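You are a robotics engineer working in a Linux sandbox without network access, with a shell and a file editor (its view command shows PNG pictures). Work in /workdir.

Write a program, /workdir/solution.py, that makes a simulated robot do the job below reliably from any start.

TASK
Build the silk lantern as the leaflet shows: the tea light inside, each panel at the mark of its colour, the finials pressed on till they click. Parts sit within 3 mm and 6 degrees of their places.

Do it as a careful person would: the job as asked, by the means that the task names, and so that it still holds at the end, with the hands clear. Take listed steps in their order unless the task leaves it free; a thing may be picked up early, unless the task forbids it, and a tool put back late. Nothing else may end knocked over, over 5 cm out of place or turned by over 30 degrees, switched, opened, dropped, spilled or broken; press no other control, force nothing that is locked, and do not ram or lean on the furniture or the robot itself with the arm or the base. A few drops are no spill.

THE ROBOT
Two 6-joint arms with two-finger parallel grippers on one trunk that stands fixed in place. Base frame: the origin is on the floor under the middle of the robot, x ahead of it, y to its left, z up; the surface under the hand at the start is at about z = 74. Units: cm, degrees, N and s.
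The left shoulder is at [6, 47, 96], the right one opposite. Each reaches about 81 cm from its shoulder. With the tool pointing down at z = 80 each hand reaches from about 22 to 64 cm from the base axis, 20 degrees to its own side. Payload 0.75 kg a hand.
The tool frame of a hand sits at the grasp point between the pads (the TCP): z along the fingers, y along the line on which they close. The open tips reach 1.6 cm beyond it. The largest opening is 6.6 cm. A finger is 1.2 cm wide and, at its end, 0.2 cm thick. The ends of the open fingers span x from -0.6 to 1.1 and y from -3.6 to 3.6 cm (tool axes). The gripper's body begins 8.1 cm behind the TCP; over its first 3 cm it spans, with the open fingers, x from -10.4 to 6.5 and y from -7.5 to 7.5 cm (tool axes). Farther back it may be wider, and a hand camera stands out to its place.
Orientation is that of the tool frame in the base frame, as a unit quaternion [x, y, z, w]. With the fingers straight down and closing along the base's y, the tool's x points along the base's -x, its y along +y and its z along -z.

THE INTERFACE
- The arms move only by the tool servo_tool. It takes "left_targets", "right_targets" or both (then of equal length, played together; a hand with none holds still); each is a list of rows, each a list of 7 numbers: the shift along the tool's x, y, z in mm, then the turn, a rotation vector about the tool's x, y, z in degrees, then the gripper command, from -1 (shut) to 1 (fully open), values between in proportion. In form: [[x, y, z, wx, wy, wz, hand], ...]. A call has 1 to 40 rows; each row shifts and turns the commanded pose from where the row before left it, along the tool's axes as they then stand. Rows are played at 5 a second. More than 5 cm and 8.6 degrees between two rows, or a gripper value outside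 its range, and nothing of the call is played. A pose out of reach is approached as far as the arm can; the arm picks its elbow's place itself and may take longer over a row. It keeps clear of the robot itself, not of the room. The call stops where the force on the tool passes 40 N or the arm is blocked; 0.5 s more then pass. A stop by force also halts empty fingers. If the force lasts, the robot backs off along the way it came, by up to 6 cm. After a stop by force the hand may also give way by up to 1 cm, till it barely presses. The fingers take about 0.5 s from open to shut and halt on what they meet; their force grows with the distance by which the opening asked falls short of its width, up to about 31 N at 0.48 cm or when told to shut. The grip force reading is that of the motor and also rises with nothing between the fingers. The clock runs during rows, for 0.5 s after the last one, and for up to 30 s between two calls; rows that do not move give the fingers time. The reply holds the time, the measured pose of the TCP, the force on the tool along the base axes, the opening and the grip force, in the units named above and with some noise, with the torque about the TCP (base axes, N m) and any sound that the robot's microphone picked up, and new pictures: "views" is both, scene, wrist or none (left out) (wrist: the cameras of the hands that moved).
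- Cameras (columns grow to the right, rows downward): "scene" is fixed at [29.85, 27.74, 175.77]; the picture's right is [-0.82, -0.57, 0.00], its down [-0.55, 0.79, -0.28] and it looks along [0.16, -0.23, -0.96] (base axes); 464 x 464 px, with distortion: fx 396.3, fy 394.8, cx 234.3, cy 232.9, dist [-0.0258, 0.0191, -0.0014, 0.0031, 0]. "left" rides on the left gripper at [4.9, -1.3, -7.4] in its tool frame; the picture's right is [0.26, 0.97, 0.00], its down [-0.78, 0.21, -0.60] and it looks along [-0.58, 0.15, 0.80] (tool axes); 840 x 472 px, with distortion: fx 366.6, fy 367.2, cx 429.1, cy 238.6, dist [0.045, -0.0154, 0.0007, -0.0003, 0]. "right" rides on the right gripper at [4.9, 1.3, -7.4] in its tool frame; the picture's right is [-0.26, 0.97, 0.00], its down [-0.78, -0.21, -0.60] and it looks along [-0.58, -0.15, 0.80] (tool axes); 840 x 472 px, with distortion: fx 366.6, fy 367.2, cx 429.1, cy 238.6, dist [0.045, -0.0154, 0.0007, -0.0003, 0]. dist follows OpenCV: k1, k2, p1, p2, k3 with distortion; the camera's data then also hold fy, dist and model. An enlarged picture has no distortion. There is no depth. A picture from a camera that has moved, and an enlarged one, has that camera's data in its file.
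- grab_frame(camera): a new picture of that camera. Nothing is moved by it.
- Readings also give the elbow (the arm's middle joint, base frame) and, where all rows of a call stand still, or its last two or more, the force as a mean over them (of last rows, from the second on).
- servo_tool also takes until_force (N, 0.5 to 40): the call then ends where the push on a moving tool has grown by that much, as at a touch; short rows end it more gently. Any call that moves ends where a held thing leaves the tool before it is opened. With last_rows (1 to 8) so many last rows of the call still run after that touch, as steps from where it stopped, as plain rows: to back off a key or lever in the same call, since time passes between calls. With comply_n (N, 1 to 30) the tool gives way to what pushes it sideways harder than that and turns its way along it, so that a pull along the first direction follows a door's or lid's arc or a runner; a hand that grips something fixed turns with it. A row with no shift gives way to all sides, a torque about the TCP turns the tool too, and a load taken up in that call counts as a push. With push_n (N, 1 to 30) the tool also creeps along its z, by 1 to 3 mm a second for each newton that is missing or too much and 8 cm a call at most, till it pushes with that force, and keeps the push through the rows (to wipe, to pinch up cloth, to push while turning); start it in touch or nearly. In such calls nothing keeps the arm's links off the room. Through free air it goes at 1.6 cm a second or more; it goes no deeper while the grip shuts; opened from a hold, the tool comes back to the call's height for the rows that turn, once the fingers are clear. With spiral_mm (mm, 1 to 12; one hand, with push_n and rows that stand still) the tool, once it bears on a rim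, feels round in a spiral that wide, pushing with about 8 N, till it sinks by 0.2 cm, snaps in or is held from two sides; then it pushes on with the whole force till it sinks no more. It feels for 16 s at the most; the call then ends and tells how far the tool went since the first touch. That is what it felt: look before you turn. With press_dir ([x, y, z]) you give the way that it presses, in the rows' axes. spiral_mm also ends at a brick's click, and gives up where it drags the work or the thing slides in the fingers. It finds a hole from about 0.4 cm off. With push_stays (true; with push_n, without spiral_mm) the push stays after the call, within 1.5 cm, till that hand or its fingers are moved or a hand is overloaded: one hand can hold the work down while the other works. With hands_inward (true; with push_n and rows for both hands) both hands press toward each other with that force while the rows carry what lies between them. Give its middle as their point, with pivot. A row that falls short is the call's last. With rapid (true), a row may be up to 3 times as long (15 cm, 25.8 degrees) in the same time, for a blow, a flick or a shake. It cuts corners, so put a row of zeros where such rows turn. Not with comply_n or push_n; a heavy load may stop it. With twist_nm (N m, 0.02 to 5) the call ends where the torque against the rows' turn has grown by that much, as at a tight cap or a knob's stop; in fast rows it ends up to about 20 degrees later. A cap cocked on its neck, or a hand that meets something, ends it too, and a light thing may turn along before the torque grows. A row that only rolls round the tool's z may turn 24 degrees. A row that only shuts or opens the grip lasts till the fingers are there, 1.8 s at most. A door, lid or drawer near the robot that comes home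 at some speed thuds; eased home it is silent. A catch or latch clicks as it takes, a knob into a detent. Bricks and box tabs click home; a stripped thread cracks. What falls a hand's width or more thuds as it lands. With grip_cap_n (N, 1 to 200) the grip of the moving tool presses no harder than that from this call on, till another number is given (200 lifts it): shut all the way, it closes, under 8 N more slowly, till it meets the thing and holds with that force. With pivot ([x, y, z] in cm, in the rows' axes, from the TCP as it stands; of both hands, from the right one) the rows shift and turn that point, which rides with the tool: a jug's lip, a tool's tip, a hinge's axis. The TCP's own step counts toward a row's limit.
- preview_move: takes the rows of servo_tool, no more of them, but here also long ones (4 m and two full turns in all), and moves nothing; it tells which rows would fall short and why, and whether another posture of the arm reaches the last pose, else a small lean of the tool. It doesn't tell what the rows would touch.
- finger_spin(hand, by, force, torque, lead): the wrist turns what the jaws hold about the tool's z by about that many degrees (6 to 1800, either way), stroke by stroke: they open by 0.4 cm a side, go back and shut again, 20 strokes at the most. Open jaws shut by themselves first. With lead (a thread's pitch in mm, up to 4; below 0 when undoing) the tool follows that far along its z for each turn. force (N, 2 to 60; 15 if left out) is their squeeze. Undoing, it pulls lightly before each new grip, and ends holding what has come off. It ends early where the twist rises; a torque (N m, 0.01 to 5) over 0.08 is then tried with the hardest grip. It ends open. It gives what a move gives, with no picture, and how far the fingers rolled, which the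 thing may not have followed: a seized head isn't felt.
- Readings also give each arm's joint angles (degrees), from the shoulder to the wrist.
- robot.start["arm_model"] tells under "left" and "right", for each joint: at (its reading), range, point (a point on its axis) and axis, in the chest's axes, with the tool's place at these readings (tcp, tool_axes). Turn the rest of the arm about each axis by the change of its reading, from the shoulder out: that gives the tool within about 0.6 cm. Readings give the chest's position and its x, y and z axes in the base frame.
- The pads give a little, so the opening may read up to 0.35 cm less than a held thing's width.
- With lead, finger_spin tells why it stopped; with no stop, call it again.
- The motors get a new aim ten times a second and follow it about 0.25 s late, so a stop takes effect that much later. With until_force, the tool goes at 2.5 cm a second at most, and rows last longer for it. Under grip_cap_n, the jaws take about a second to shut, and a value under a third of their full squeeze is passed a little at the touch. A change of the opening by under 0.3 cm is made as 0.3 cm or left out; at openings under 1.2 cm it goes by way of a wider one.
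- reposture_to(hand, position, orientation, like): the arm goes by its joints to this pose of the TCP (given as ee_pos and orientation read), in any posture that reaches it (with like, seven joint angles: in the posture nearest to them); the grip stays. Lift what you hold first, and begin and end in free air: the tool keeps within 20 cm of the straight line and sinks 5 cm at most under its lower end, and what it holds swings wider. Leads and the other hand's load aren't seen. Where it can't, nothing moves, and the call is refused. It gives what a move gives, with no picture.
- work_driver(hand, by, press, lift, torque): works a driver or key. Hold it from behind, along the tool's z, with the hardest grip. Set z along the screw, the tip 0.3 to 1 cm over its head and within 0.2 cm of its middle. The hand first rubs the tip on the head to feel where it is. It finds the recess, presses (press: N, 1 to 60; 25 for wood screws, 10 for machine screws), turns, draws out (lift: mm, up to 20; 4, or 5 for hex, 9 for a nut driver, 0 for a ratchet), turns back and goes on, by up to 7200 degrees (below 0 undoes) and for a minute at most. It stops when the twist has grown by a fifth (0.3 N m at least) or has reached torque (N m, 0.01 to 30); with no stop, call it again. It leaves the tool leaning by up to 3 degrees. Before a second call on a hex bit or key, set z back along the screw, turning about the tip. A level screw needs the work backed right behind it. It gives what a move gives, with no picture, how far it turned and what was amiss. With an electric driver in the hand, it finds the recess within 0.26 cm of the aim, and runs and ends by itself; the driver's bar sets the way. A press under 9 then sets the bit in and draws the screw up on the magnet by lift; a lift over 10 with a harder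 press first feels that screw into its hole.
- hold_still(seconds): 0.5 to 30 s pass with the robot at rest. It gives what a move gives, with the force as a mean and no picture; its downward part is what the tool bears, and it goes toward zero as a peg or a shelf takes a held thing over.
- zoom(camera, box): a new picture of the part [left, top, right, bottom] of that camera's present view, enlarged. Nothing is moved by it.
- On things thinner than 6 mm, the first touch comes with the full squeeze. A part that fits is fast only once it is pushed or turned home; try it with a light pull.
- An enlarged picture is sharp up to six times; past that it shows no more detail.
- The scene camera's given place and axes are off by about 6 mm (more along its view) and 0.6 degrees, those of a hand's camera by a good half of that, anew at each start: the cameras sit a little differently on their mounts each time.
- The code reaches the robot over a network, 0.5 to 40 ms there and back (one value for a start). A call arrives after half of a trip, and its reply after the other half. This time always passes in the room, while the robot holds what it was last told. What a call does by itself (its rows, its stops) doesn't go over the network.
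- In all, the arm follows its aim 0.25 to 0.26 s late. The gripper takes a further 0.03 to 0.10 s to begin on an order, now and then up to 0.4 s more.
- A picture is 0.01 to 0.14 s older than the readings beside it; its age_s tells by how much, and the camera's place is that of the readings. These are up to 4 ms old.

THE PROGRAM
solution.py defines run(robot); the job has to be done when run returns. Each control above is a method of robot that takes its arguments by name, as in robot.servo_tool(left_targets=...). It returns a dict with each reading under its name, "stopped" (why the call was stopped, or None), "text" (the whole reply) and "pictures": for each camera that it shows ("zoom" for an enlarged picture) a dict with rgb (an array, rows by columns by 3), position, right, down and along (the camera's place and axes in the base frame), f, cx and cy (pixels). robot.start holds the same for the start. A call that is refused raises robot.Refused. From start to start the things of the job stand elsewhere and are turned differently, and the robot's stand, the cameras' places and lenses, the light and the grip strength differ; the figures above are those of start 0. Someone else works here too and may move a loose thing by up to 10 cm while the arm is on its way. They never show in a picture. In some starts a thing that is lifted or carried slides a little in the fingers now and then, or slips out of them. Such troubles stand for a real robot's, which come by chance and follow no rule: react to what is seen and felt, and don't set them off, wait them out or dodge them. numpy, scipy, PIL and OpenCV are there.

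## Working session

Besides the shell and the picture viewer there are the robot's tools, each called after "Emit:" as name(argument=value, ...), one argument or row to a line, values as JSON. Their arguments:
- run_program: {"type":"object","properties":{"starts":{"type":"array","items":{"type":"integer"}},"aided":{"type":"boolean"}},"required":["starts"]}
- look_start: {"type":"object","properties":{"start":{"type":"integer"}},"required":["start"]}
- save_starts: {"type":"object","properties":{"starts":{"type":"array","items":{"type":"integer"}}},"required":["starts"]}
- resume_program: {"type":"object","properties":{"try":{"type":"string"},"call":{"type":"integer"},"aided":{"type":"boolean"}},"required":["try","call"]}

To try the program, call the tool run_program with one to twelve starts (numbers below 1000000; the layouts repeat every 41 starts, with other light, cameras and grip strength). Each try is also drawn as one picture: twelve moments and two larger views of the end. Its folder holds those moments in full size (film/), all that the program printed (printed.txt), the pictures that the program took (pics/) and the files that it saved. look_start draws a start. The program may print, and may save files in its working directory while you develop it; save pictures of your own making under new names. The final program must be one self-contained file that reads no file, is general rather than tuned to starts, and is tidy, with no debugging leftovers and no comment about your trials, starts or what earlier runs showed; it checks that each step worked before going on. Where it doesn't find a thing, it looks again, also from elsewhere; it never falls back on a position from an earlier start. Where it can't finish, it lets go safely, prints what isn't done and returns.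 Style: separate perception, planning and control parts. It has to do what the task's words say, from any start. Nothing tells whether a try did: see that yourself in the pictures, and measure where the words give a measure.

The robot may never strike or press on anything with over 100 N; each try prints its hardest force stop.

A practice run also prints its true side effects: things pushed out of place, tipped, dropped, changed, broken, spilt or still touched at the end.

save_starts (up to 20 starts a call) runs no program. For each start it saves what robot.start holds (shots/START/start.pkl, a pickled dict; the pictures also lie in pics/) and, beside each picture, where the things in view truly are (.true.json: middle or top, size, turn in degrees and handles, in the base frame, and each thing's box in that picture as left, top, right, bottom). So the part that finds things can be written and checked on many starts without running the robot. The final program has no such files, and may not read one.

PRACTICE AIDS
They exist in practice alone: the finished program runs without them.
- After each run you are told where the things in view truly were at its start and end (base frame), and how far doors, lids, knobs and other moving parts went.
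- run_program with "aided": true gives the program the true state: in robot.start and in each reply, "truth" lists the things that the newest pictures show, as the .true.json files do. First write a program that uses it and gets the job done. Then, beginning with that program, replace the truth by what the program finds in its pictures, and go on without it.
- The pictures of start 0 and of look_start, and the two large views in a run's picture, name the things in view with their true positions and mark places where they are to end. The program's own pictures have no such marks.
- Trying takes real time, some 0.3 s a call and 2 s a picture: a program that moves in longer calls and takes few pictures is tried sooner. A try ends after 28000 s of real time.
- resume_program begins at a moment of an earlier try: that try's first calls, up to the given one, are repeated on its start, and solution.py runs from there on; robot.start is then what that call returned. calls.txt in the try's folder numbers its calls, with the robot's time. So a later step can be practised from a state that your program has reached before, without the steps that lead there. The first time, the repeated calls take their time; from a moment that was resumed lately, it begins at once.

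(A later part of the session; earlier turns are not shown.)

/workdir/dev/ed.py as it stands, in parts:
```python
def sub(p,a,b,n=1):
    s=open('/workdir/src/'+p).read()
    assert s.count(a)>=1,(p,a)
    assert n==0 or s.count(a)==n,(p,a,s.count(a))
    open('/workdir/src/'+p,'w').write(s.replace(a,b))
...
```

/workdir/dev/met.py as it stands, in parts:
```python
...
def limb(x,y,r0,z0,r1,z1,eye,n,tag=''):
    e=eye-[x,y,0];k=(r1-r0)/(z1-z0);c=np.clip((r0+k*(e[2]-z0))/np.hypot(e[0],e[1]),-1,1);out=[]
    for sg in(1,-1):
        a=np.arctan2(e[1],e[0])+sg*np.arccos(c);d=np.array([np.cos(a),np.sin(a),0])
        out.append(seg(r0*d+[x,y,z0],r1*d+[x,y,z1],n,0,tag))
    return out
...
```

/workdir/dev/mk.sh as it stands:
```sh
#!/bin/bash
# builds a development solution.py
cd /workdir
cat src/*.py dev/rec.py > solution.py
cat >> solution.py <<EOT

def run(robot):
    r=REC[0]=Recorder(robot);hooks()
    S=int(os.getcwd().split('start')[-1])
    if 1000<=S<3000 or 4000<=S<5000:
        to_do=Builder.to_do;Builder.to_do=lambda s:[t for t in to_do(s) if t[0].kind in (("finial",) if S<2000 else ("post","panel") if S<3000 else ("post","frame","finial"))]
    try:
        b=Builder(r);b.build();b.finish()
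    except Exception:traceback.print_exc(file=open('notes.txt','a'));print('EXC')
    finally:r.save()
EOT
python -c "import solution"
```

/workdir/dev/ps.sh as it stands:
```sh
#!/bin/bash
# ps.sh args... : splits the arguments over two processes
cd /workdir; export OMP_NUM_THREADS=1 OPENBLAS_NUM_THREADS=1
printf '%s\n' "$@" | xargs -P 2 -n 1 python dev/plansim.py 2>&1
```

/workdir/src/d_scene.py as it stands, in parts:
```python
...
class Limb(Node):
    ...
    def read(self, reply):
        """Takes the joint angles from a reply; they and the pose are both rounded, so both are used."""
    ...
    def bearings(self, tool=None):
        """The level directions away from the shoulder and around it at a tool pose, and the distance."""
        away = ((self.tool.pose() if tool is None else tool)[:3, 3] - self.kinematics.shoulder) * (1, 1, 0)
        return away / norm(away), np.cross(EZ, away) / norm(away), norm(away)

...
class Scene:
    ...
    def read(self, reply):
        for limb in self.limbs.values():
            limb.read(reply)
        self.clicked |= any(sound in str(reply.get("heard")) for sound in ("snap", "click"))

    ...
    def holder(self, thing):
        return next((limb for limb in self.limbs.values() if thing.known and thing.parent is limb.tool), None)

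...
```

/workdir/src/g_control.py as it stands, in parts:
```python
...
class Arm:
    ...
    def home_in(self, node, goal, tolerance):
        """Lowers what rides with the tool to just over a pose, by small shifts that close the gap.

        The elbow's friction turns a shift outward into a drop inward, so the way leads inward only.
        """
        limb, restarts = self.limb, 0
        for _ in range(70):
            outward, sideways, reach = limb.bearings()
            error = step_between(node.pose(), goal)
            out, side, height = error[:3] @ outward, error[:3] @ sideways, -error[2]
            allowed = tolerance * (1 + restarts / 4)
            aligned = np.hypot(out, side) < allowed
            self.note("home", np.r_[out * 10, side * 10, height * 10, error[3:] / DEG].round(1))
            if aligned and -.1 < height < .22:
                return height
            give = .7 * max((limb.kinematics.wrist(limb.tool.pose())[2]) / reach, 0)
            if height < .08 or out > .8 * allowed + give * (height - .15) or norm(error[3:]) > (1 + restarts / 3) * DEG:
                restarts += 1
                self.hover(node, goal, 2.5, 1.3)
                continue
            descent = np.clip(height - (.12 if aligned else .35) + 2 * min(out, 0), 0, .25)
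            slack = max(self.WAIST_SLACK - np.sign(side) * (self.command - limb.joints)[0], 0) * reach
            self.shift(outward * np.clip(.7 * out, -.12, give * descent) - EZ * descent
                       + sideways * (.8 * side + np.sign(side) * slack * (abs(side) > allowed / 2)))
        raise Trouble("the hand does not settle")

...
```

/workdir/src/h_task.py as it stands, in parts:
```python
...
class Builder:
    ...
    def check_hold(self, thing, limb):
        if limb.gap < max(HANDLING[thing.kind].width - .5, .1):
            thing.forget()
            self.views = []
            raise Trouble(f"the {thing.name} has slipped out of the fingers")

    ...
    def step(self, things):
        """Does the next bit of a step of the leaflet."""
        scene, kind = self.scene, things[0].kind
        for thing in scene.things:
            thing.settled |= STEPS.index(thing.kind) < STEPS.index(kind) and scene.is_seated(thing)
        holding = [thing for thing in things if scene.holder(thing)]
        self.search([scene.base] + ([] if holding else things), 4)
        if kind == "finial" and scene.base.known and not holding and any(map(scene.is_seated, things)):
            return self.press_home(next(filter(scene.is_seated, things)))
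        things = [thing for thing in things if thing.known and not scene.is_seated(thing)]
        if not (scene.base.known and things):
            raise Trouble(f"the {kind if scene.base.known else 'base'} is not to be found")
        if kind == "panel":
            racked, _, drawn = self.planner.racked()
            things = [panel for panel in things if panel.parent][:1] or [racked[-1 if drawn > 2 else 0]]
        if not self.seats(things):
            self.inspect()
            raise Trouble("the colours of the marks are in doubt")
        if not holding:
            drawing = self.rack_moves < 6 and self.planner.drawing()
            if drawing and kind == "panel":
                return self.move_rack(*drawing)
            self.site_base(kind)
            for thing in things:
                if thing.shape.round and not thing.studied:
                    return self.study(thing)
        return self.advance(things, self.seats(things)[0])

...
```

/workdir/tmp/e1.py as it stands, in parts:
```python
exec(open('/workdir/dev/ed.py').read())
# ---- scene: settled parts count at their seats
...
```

```bash
cd /workdir && R="030_start5050 030_start5076 030_start5080 030_start5070 030_start5081 030_start5077 026_start0 029_start5004 030_start5047 028_start5 029_start5008 030_start5052 029_start5014 028_start15 029_start5026 030_start5073 030_start5079"; echo $R > tmp/R.txt; time bash dev/ps.sh $(for r in $R; do echo $r:1,2; done) > tmp/o1.txt; sed 's/!!the finial has not clicked//g' tmp/o1.txt | cut -c1-420
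```

```text
OK   030_start5076 33 1 base 44,-4 30s SLIDE(38,0,-7) ligL-0:0 posR+30:3 posR+15:1 posR+8:0 posR+8:1 DRAW panL+30:3 panL-0:0 panL-0:0 DRAW panL+20:2 fraR-0:0 finR-20:1 finR-20:1 finR-10:3 finR-45:4
OK   030_start5050 7 1 base 43,6 31s SLIDE(38,-1,-92) ligL-0:2 posR+30:3 posR+15:1 posR-8:1 posR+15:1 panL+30:4 panL+20:2 panL-0:0 panL+30:5 fraR-0:0 finR-20:3 finR-10:3 finR-10:3 finR-10:3
OK   030_start5076 33 2 base 43,-5 33s SLIDE(38,-0,-8) ligL-0:1 posR+30:3 posR-15:2 posR-8:0 posR+8:1 DRAW panL+20:2 panL-0:0 panL+30:2 DRAW panL-0:0 fraR-0:0 finR-20:1 finR-20:1 finR-10:3 finR-45:4
OK   030_start5050 7 2 base 47,-4 35s SLIDE(38,-0,-88) ligL-0:2 posR+30:4 posR+15:1 posR+15:1 posR-8:0 panL-0:0 panL-0:0 panL+20:2 panL+30:5 fraR-0:0 finR-20:4 finR-10:3 finR-10:3 finR-10:3
OK   030_start5070 27 1 base 60,18 25s SLIDE(39,9,-12) ligL-0:1 posR+8:4* posL-0:0 posR+38:5 posR+22:2 posR+38:6 panL-0:0 panL-0:0 panL-0:0 panL-0:0 fraR-20:2 finR-45:5 finR-32:3 finR-20:3 finR-10:3
OK   030_start5080 37 1 base 54,-6 34s SLIDE(43,-4,-1) !!no way to bring a tea light to its place SLIDE(44,-7,10) ligL-0:9* ligR-10:5* SLIDE(43,0,-10) posR+38:6 posR+30:3 posR+22:2 posR-15:1 DRAW panL+30:4 panL+10:1 panL-10:1 DRAW panL+40:5 SLIDE(49,-8,-5) fraR-0:0 finR-32:2 finR-20:1 unwatched finR-20:2 finR-32:2 unwatched
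OK   030_start5070 27 2 base 56,6 25s SLIDE(39,10,-15) SLIDE(39,8,-10) ligL-0:1 posR+8:5* posL-8:0 posR+38:5 posR+22:2 posR+38:6 panL-0:0 panL-0:0 panL-0:0 panL-0:1 fraR-20:2 finR-45:5  finR-32:3 finR-20:3 finR-10:3
OK   030_start5080 37 2 base 53,-7 23s SLIDE(43,-4,-4) SLIDE(43,-3,-8) !!no way to bring a tea light to its place SLIDE(43,-2,-11) !!no way to bring a tea light to its place SLIDE(43,2,-11) ligL-0:3 posR-0:6* posL+22:2 posR+30:3 posR+22:2 posR-15:1 DRAW panL+30:4 panL-0:0 panL+30:2 DRAW panL-0:0 SLIDE(48,-9,-4) fraR-0:0 finR-20:2 finR-20:2 unwatched finR-32:2 finR-32:2
OK   030_start5081 38 1 base 51,11 26s SLIDE(43,9,80) SLIDE(39,8,88) ligL-0:0 posR+15:5* posL-8:0 posR+38:5 posR+30:3 posR+46:8 panL-0:0 panL-0:0 panL-0:0 panL+20:2 fraR-20:2 finR-45:5 finR-32:2   finR-20:1 finR-20:1
OK   030_start5077 34 1 base 42,8 31s SLIDE(39,-0,179) ligL-0:1 posR+30:4 posR+15:1 posR+15:1 posR-8:0 DRAW SLIDE(39,4,172) panL-0:0 panL-10:1 panL-10:1 DRAW panL-0:0 fraR-0:0 finR-32:3 finR-20:3 finR-10:3 finR-10:3
OK   030_start5081 38 2 base 48,8 24s SLIDE(41,9,105) SLIDE(39,8,97) ligL-0:0 posR+15:5* posL-8:0 posR+30:4 posR+38:5 posR+46:7 panL-0:0 panL-0:0 panL-0:0 panL+20:2 fraR+20:2 !!no clear way fraR+20:4 finR-45:5 finR-20:1 finR-32:2 finR-20:1
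FAIL 026_start0 0 1 base 54,7 6s SLIDE(35,-0,163) Traceback (most recent call last):
  File "/workdir/dev/plansim.py", line 63, in simulate
    try:b.build()
        ~~~~~~~^^
  File "/workdir/src/h_task.py", line 485, in build
    self.step(self.to_do()[0])
    ~~~~~~~~~^^^^^^^^^^^^^^^^^
  File "/workdir/src/h_task.py", line 459, in step
    self.site_base(kind)
    ~~~~~~~~~~~~~~^^^^^^
  File "/workdir/src/h_task.py", line 222, in site_base
    self.slide_base(*plan)
    ~~~~~~~~~~~~~~~^^^^^^^
  File "/workdir/dev/plansim.py", line 41, in slide2
    free(s);slide(s,leg,moves);base=s.scene.base
            ~~~~~^^^^^^^^^^^^^
  File "/workdir/src/h_task.py", line 193, in slide_base
    self.drag(base, leg, moves)
    ~~~~~~~~~^^^^^^^^^^^^^^^^^^
  File "/workdir/src/h_task.py", line 185, in drag
    self.seize(thing, leg)
    ~~~~~~~~~~^^^^^^^^^^^^
  File "/workdir/dev/plansim.py", line 29, in seize2
    s.arms[leg.limb].width=HANDLING[thing.kind].width;seize(s,thing,leg);s.arms[leg.limb].width=0
                                                      ~~~~~^^^^^^^^^^^^^
  File "/workdir/src/h_task.py", line 147, in seize
    with self.closing_in(thing, limb, leg.variant @ leg.grasp, handling.opening):
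         ~~~~~~~~~~~~~~~^^^^^^^^^^^^^^^^^^^^^^^^^^^^^^^^^^^^^^^^^^^^^^^^^^^^^^^^
    return next(self.gen)
  File "/workdir/src/h_task.py", line 127, in closing_in
    self.go(limb, backed(planned, HOVER))
    ~~~~~~~^^^^^^^^^^^^^^^^^^^^^^^^^^^^^^
  File "/workdir/src/h_task.py", line 37, in go
    self.park(other)
    ~~~~~~~~~^^^^^^^
  File "/workdir/src/h_task.py", line 44, in park
    self.arms[limb].travel(self.planner.route(limb, aside, limb.gap))
    ~~~~~~~~~~~~~~~~~~~~~~^^^^^^^^^^^^^^^^^^^^^^^^^^^^^^^^^^^^^^^^^^^
  File "/workdir/src/g_control.py", line 109, in travel
    if self.adrift:
       ^^^^^^^^^^^
AttributeError: 'Arm' object has no attribute 'adrift'

FAIL 026_start0 0 2 base 50,-5 6s SLIDE(35,1,158) Traceback (most recent call last):
  File "/workdir/dev/plansim.py", line 63, in simulate
    try:b.build()
        ~~~~~~~^^
  File "/workdir/src/h_task.py", line 485, in build
    self.step(self.to_do()[0])
    ~~~~~~~~~^^^^^^^^^^^^^^^^^
  File "/workdir/src/h_task.py", line 459, in step
    self.site_base(kind)
    ~~~~~~~~~~~~~~^^^^^^
  File "/workdir/src/h_task.py", line 222, in site_base
    self.slide_base(*plan)
    ~~~~~~~~~~~~~~~^^^^^^^
  File "/workdir/dev/plansim.py", line 41, in slide2
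    free(s);slide(s,leg,moves);base=s.scene.base
            ~~~~~^^^^^^^^^^^^^
  File "/workdir/src/h_task.py", line 193, in slide_base
    self.drag(base, leg, moves)
    ~~~~~~~~~^^^^^^^^^^^^^^^^^^
  File "/workdir/src/h_task.py", line 185, in drag
    self.seize(thing, leg)
    ~~~~~~~~~~^^^^^^^^^^^^
  File "/workdir/dev/plansim.py", line 29, in seize2
    s.arms[leg.limb].width=HANDLING[thing.kind].width;seize(s,thing,leg);s.arms[leg.limb].width=0
                                                      ~~~~~^^^^^^^^^^^^^
  File "/workdir/src/h_task.py", line 147, in seize
    with self.closing_in(thing, limb, leg.variant @ leg.grasp, handling.opening):
         ~~~~~~~~~~~~~~~^^^^^^^^^^^^^^^^^^^^^^^^^^^^^^^^^^^^^^^^^^^^^^^^^^^^^^^^
    return next(self.gen)
  File "/workdir/src/h_task.py", line 127, in closing_in
    self.go(limb, backed(planned, HOVER))
    ~~~~~~~^^^^^^^^^^^^^^^^^^^^^^^^^^^^^^
  File "/workdir/src/h_task.py", line 39, in go
    self.arms[limb].travel(self.planner.route(limb, goal, limb.gap))
    ~~~~~~~~~~~~~~~~~~~~~~^^^^^^^^^^^^^^^^^^^^^^^^^^^^^^^^^^^^^^^^^^
  File "/workdir/src/g_control.py", line 109, in travel
    if self.adrift:
       ^^^^^^^^^^^
AttributeError: 'Arm' object has no attribute 'adrift'

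OK   030_start5077 34 2 base 47,-3 30s SLIDE(38,-0,173) ligL-0:1 posR+30:3 posR+22:2 posR-8:1 posR+15:1 DRAW SLIDE(38,4,177) panL-0:0 panL+20:1 panL-0:0 DRAW panL-10:1 fraR-0:0 finR-32:2  finR-20:3 finR-10:3 finR-10:3
OK   029_start5004 2 1 base 43,5 18s SLIDE(33,1,-94) ligL-0:0 posR+22:3 posR+15:1 posR-8:0 posR+15:1 panL+20:1 panL-0:0 panL-0:0 panL-0:0 fraR-0:0 finR-20:1 finR-10:1 finR-10:2 finR-32:2
OK   030_start5047 4 1 base 54,-7 26s SLIDE(37,-0,-25) ligL-0:0 SLIDE(34,-3,-14) posR+15:1 posR-8:0 posR-0:0 posR-0:0 SLIDE(34,3,-2) panL+10:1 panL-0:0 panL-0:0 panL-10:1 fraR-0:0 finR-20:1 finR-20:2 finR-10:3 finR-10:3
OK   029_start5004 2 2 base 49,2 22s SLIDE(34,3,-102) ligL-0:0 posR+30:3 posR-22:2 posR-8:0 posR+15:1 panL-0:0 panL-0:0 panL-0:1 panL-0:0 fraR-0:0 finR-20:2 finR-20:1 finR-10:2 finR-32:2
OK   028_start5 5 1 base 40,12 22s SLIDE(38,10,176) ligL-0:1 posL+22:2 posR-0:4* posL-0:0 posR+30:3 posR+22:2 panL-0:0 panL-0:0 panL-0:0 panL-0:0 fraL+20:2 finR-45:5 finR-32:5 finR-20:4 finR-10:3
OK   030_start5047 4 2 base 53,-6 34s SLIDE(36,-0,-27) ligL-0:0 SLIDE(35,-3,-19) posR+15:1 posR-8:1 posR-0:0 posR-0:0 SLIDE(35,5,-4) panL-0:0 panL-0:1 panL-0:0 panL+10:1 fraR-0:0 finR-32:2  finR-32:2 finR-10:3 finR-10:3
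OK   028_start5 5 2 base 39,11 19s SLIDE(37,11,174) ligL+10:4* ligL-0:0 posL+22:2 posR-0:4* posL-0:0 posR+22:3 posR+22:2 panL-0:0 panL-0:0 panL-0:0 panL-0:0 fraL+20:2 finR-45:5 finR-32:5 finR-20:3 finR-10:3
OK   029_start5008 6 1 base 41,4 21s SLIDE(32,4,-3) ligL-0:1 posR+30:3 posR+15:1 posR+8:0 posR+15:1 panL-0:0 panL-0:0 panL-0:0 panL-0:0 fraR-0:0 finR-20:2 finR-20:3 finR-10:3 finR-90:9* finR-45:5
OK   030_start5052 9 1 base 53,0 30s SLIDE(39,1,-88) SLIDE(37,1,-93) ligL-0:0 posR+30:3 posR+15:1 posR+15:1 posR+22:2 panL+20:2 panL+20:1 panL-0:0 panL+10:1 fraR-0:0 finR-32:2 finR-32:2 finR-32:2   finR-90:10* finR-45:5
OK   029_start5008 6 2 base 40,4 29s SLIDE(32,3,-1) ligL-0:1 posR+22:2 posR+15:1 posR-8:0 posR+15:1 panL-0:0 panL+10:1 panL-0:0 panL-0:0 fraR-0:0 finR-20:1 finR-10:3 finR-10:3 finR-90:9* finR-45:5
OK   029_start5014 12 1 base 46,-3 23s SLIDE(38,1,179) ligL-0:0 posR+30:4 posR+15:1 posR+15:1 posR+15:1 panL-0:0 panL+30:3 panL+20:1 panL+30:3 fraR-0:0 finR-20:2 finR-10:1 finR-32:2 finR-10:3
OK   030_start5052 9 2 base 52,2 26s SLIDE(38,1,-93) ligL-0:0 SLIDE(37,-1,-93) posR+30:3 posR+15:1 posR+15:1 posR+22:2 panL-0:0 panL-0:0 panL+20:2 panL+30:3 fraR-0:0 finR-32:2  finR-32:2 finR-32:2 unwatched finR-90:10* finR-45:5
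OK   028_start15 15 1 base 42,-0 23s SLIDE(31,0,-4) ligL-0:0 posR+22:1 posR-8:1 posR-0:0 posR-8:0 panL-0:1 panL-0:0 panL-0:0 panL+20:2 fraR-0:0 finR-20:2 finR-10:3 finR-45:5 unwatched finR+90:9* finR-45:5
OK   029_start5014 12 2 base 52,-6 27s SLIDE(38,1,172) ligL-0:0 posR+30:3 posR+22:2 posR+8:1 posR+15:1 panL+20:2 panL-0:0 panL+20:2 panL+30:3 fraR-0:0 finR-32:2 finR-20:1 finR-32:2 unwatched finR-10:3
OK   028_start15 15 2 base 47,-3 22s SLIDE(32,-1,78) ligL-0:0 posR+15:1 posR-8:1 posR-0:0 posR-8:0 SLIDE(31,3,91) panL-0:1 panL-0:0 panL-0:0 panL-0:0 fraR-0:0 finR-20:2  finR-10:3 finR-45:5 finR-90:9* finR-45:5
OK   029_start5026 24 1 base 51,8 24s SLIDE(38,5,-173) ligL+20:5* ligL-0:0 posR+8:5* posL+15:1 posR+30:3 posR+30:3 posR+38:5 panL-0:0 panL+20:1 panL-0:0 panL-0:1 fraR+10:1 finR-32:4 finR-20:2 finR-90:9* finR-45:5 finR+90:9* finR-45:5
OK   030_start5073 30 1 base 42,-3 20s SLIDE(33,1,-91) ligL-0:0 posR+30:3 posR+8:0 posR+15:1 posR-8:0 panL+20:1 panL-0:0 panL-0:0 panL-10:1 fraR-0:0 finR-20:1 finR-10:1 finR-10:1 finR-10:2
OK   029_start5026 24 2 base 50,7 27s SLIDE(39,5,-91) ligL+20:5* ligL-0:0 posR+8:5* posL+15:1 posR+30:3 posR+22:2 posR+38:5 panL-0:0 panL-0:0 panL-10:1 panL+20:2 fraR-0:1 finR-32:3 finR-20:3 finR-90:9* finR-45:5 finR+90:9* finR-45:5
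OK   030_start5073 30 2 base 41,-3 22s SLIDE(33,3,-89) ligL-0:0 posR+30:3 posR+15:1 posR+8:0 posR-8:0 panL-0:0 panL-0:0 panL-0:0 panL-10:1 fraR-0:0 finR-20:1 finR-10:1 finR-10:1 finR-10:2
OK   030_start5079 36 1 base 40,11 24s SLIDE(38,8,92) ligL-0:0 posR+15:5* posL-8:0 posR+30:4 posR+38:5 posR+46:10 panL-0:0 panL-0:0 panL-0:0 panL-0:0 fraR+10:2 finR-45:5 finR-20:1 finR-32:2 finR-32:2
OK   030_start5079 36 2 base 46,8 21s SLIDE(39,8,79) ligL-0:0 posR+15:5* posL-8:0 posR+38:6 posR+30:4 posR+54:10 panL-0:0 panL-0:0 panL-0:0 panL-0:0 fraR-20:2 finR-45:5 finR-32:3 finR-32:2 finR-32:2
real	7m24.644s
user	13m52.313s
sys	0m6.864s
```

```bash
cd /workdir && awk '$1>=1035 && $1<=1060' runs/030_start5077/notes.txt | grep -v -E " home |  fit " | cut -c1-200 | head -30; echo; grep -n -B6 -A3 -E "TROUBLE" runs/030_start5073/notes.txt | cut -c1-170; grep -B12 -E "TROUBLE" runs/030_start5079/notes.txt | cut -c1-170
```

```text
1035 t1576.6 thread [ 1.   0.1 -0.1  0.1 -0.1  0.6] [0.5 0.1 5.9] 3.6
1036 t1577.5 thread [ 1.1  0.6 -0.2  0.2 -0.3  0.5] [-1.3 -1.   6. ] 3.6
1037 t1578.4 thread [ 1.5  1.1 -0.2  0.3 -0.5  0.7] [-0.1 -0.5  8.7] 3.6
1038 t1586.8 STOPPED stopped in row 3 (right hand): it sank and bears again, or is held from two sides; the commanded pose is now the measured one
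1038 t1586.8 TEXT the right tool went since the first touch: [-0.03, 0.22, -0.85]
1040 t1588.3 entered [ -0.9   1.4  -3.7  12.  -32.8   2.3] [-2.56 -2.22  7.58]
1041 t1590.8 TROUBLE out of reach
1041 t1590.8 CHECKPOINT 
1041 t1590.8 PLAN finial [49.84 -1.05 89.97] right tilt -7.56 [-0.08  0.01  1.61] None 5.88
1045 t1603.0 reach [-0.  -0.6 -6. ] [-1.3 -1.7  2.7]
1046 t1603.9 reach [ 1.   0.6 -2.5] [-0.6 -0.3  2.5]
1047 t1604.8 reach [ 0.7  0.1 -1.4] [-0.4 -0.9  5. ]
1048 t1605.8 reach [ 0.6  0.1 -1.3] [-1.1 -3.2 10.1]
1049 t1606.9 down 0.01
1050 t1607.6 STOPPED stopped in row 1 (right hand): the force on the tool passed its limit at 46 N (the readings are from after the stop); the commanded pose is now the measured one
1052 t1609.8 CHECKPOINT 
1052 t1609.8 PLAN finial [ 31.45 -16.5   75.05] right tilt -20.0 [-0.08  0.    2.  ] 0 1.81
1056 t1625.7 drift [-0.17 -0.09  0.01] [-0. -0. -0.]
1058 t1628.2 drift [-0.18 -0.09  0.01] [-0.  -0.1 -0. ]
1059 t1629.5 reach [-0.5 -0.9 -6.6] [0.5 0.3 2.4]
1060 t1630.4 reach [ 0.8 -0.2 -2.1] [-1.6 -0.8  2.3]

1-27 t51.5 search 0 ['post'] [[ 59. -25.  76.] [ 48. -24.  79.]]
2-40 t109.2 search 1 [] []
3-40 t109.2 CHECKPOINT 
4-40 t109.2 slide right [33.28 -0.84] -93.04 5.44
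5-43 t126.6   fit base m 0.17 seen 2429 like 0.35 sur 1 [-0.5  0.5  0.1  0.1  0.2  0.2]
6:45 t129.3 TROUBLE the base is not where it was
7-45 t129.3 CHECKPOINT 
8-59 t167.0 search 0 [] []
9-68 t190.9 STUDY tea light [32.42 36.39 74.95] True [32.5  36.36 75.05] 0.58 [(1.06, 1), (0.4, 92), (0.08, 90), (0.06, 90)] []
--
552-569 t855.9 home [-1.2  0.5 10.1  0.2  0.   0.2]
553-570 t856.6 home [-0.4  0.6  7.8  0.2  0.   0.2]
554-571 t857.3 home [0.6 0.5 5.6 0.2 0.  0.3]
555-572 t858.0 home [-0.2  0.4  5.4  0.4  0.1  0.3]
556-573 t858.7 home [-0.4  0.4  3.8  0.4  0.2  0.4]
557-574 t859.4 home [-0.7  0.3  3.5  0.5  0.2  0.4]
558:576 t861.7 TROUBLE the hand does not settle
559-576 t861.7 CHECKPOINT 
560-576 t861.7 PLAN red panel [38.6   0.33 92.08] left tilt -7.1 [-1.65  0.07  8.73] 0 2.12
561-576 t861.7 watch [26.41 -7.03 92.8 ] [ 0.73  0.55 -0.41]
--
829-773 t1138.8 reach [-0.   0.2 -3. ] [1.5 1.9 1.8]
830-774 t1139.7 reach [ 0.1  0.4 -0.5] [0.8 1.4 3.3]
831-775 t1140.8 gap 2.9
832-775 t1140.8 held [ 0.3 -0.   0.3 -0.2 -0.1 -0.1]
833-776 t1142.4 watch [37.22 10.77 89.99] [-0.4  -0.9  -0.16]
834-779 t1154.0 STOPPED stopped in row 8 (right hand): the held thing left the tool; the commanded pose is now the measured one
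835:780 t1154.7 TROUBLE the arm met something on its way
836-780 t1154.7 CHECKPOINT 
837-780 t1154.7 PLAN top frame [ 38.87 -25.35  90.7 ] right tilt 0.08 [0.33 5.1  1.83] 0 0.02
838-780 t1154.7 watch [20.34 12.89 99.85] [ 0.57 -0.49 -0.66]
839:784 t1174.0 TROUBLE the top frame has slipped out of the fingers
840-784 t1174.0 CHECKPOINT 
841-798 t1210.3 search 0 [] []
842-798 t1210.3 PLAN top frame [ 43.74 -24.87  76.59] right tilt -0.0 [ 0.3 -5.1  1.8] 0 0.03
491 t815.8 home [-0.8  0.2  3.4 -0.3 -0.1 -0.2]
492 t816.6 home [-1.1  0.3  3.2 -0.2 -0.1 -0.2]
493 t817.3 home [-1.2  0.5  3.2 -0.1  0.  -0.1]
494 t818.0 home [-1.   0.7  3.3  0.   0.  -0.2]
495 t818.8 home [-0.6  0.9  3.5  0.1  0.  -0.2]
496 t819.5 home [-0.5  0.9  3.5  0.   0.  -0.1]
497 t820.2 home [-0.3  0.9  3.5  0.   0.  -0.1]
498 t820.9 home [ 0.   1.5  3.4  0.2 -0.  -0. ]
499 t821.6 home [ 0.2  1.5  3.5  0.3 -0.1  0.1]
500 t822.4 home [ 0.1  1.   3.8  0.6 -0.2 -0. ]
501 t823.1 home [ 0.2  0.9  3.8  0.6 -0.2  0.1]
502 t823.8 home [ 0.2  0.6  3.8  0.7 -0.2  0. ]
504 t826.1 TROUBLE the hand does not settle
```

```bash
cd /workdir && cat > tmp/e2.py <<'E'
exec(open('/workdir/dev/ed.py').read())
sub('g_control.py','''        for _ in range(70):
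            outward, sideways, reach = limb.bearings()''','''        for count in range(80):
            outward, sideways, reach = limb.bearings()''')
sub('g_control.py','''allowed = tolerance * (1 + restarts / 4)''','''allowed = tolerance * (1 + restarts / 4 + max(count - 25, 0) / 40)''')
sub('h_task.py','''        holding = [thing for thing in things if scene.holder(thing)]
''','''        holding = [thing for thing in things if scene.holder(thing)]
        for thing in holding:
            self.check_hold(thing, scene.holder(thing))
''')
E
python tmp/e2.py && bash dev/mk.sh && grep -B8 -A6 -E "TROUBLE" runs/030_start5052/notes.txt | cut -c1-170
```

```text
530 t855.5   fit post m 0.95 seen 61 like 0.61 sur 0 [ 0.   0.  -0.1 -0.   0.1 -0.2]
530 t855.5   fit red panel m 0.60 seen 601 like 0.68 sur 10 [ 1.  -0.8 -0.6 -0.5 -0.3  1. ]
530 t855.5 entered [ 0.   0.3 -8.5 -0.1 -0.1  0.2] [-0.1  -1.51  2.84]
531 t858.4 down [ 0.5 -1.9  0.7 -0.2  0.   0.2] [-0.6 -0.2  2.6]
532 t860.0 STOPPED stopped in row 5 (left hand): the held thing left the tool; the commanded pose is now the measured one
533 t860.8 down [ 0.2  1.2 -2.6  0.4  0.  -0.2] [-0.1  1.3  1.8]
534 t862.1 down [ 0.1  0.7 -0.6  0.3  0.1 -0. ] [ 0.9 -0.8  2.7]
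535 t863.7 down [ 1.5 -0.2  3.3 -0.2 -0.2  0.3] [0.7 0.3 8.1]
538 t870.4 TROUBLE the red panel has slipped out of the fingers
538 t870.4 CHECKPOINT 
553 t915.8 search 0 ['red panel'] []
565 t940.2 search 1 [] []
565 t940.2 PLAN black panel [55.44 25.95 79.27] left tilt 20.0 [2.57 0.   9.  ] 0 2.66
568 t947.7   fit black panel m 0.53 seen 750 like 0.89 sur 4 [-2.6  0.5 -0.2  0.1  0.2 -0.2]
568 t947.7 drift [-0.12  0.    0.01] [ 0.   0.1 -0. ]
```

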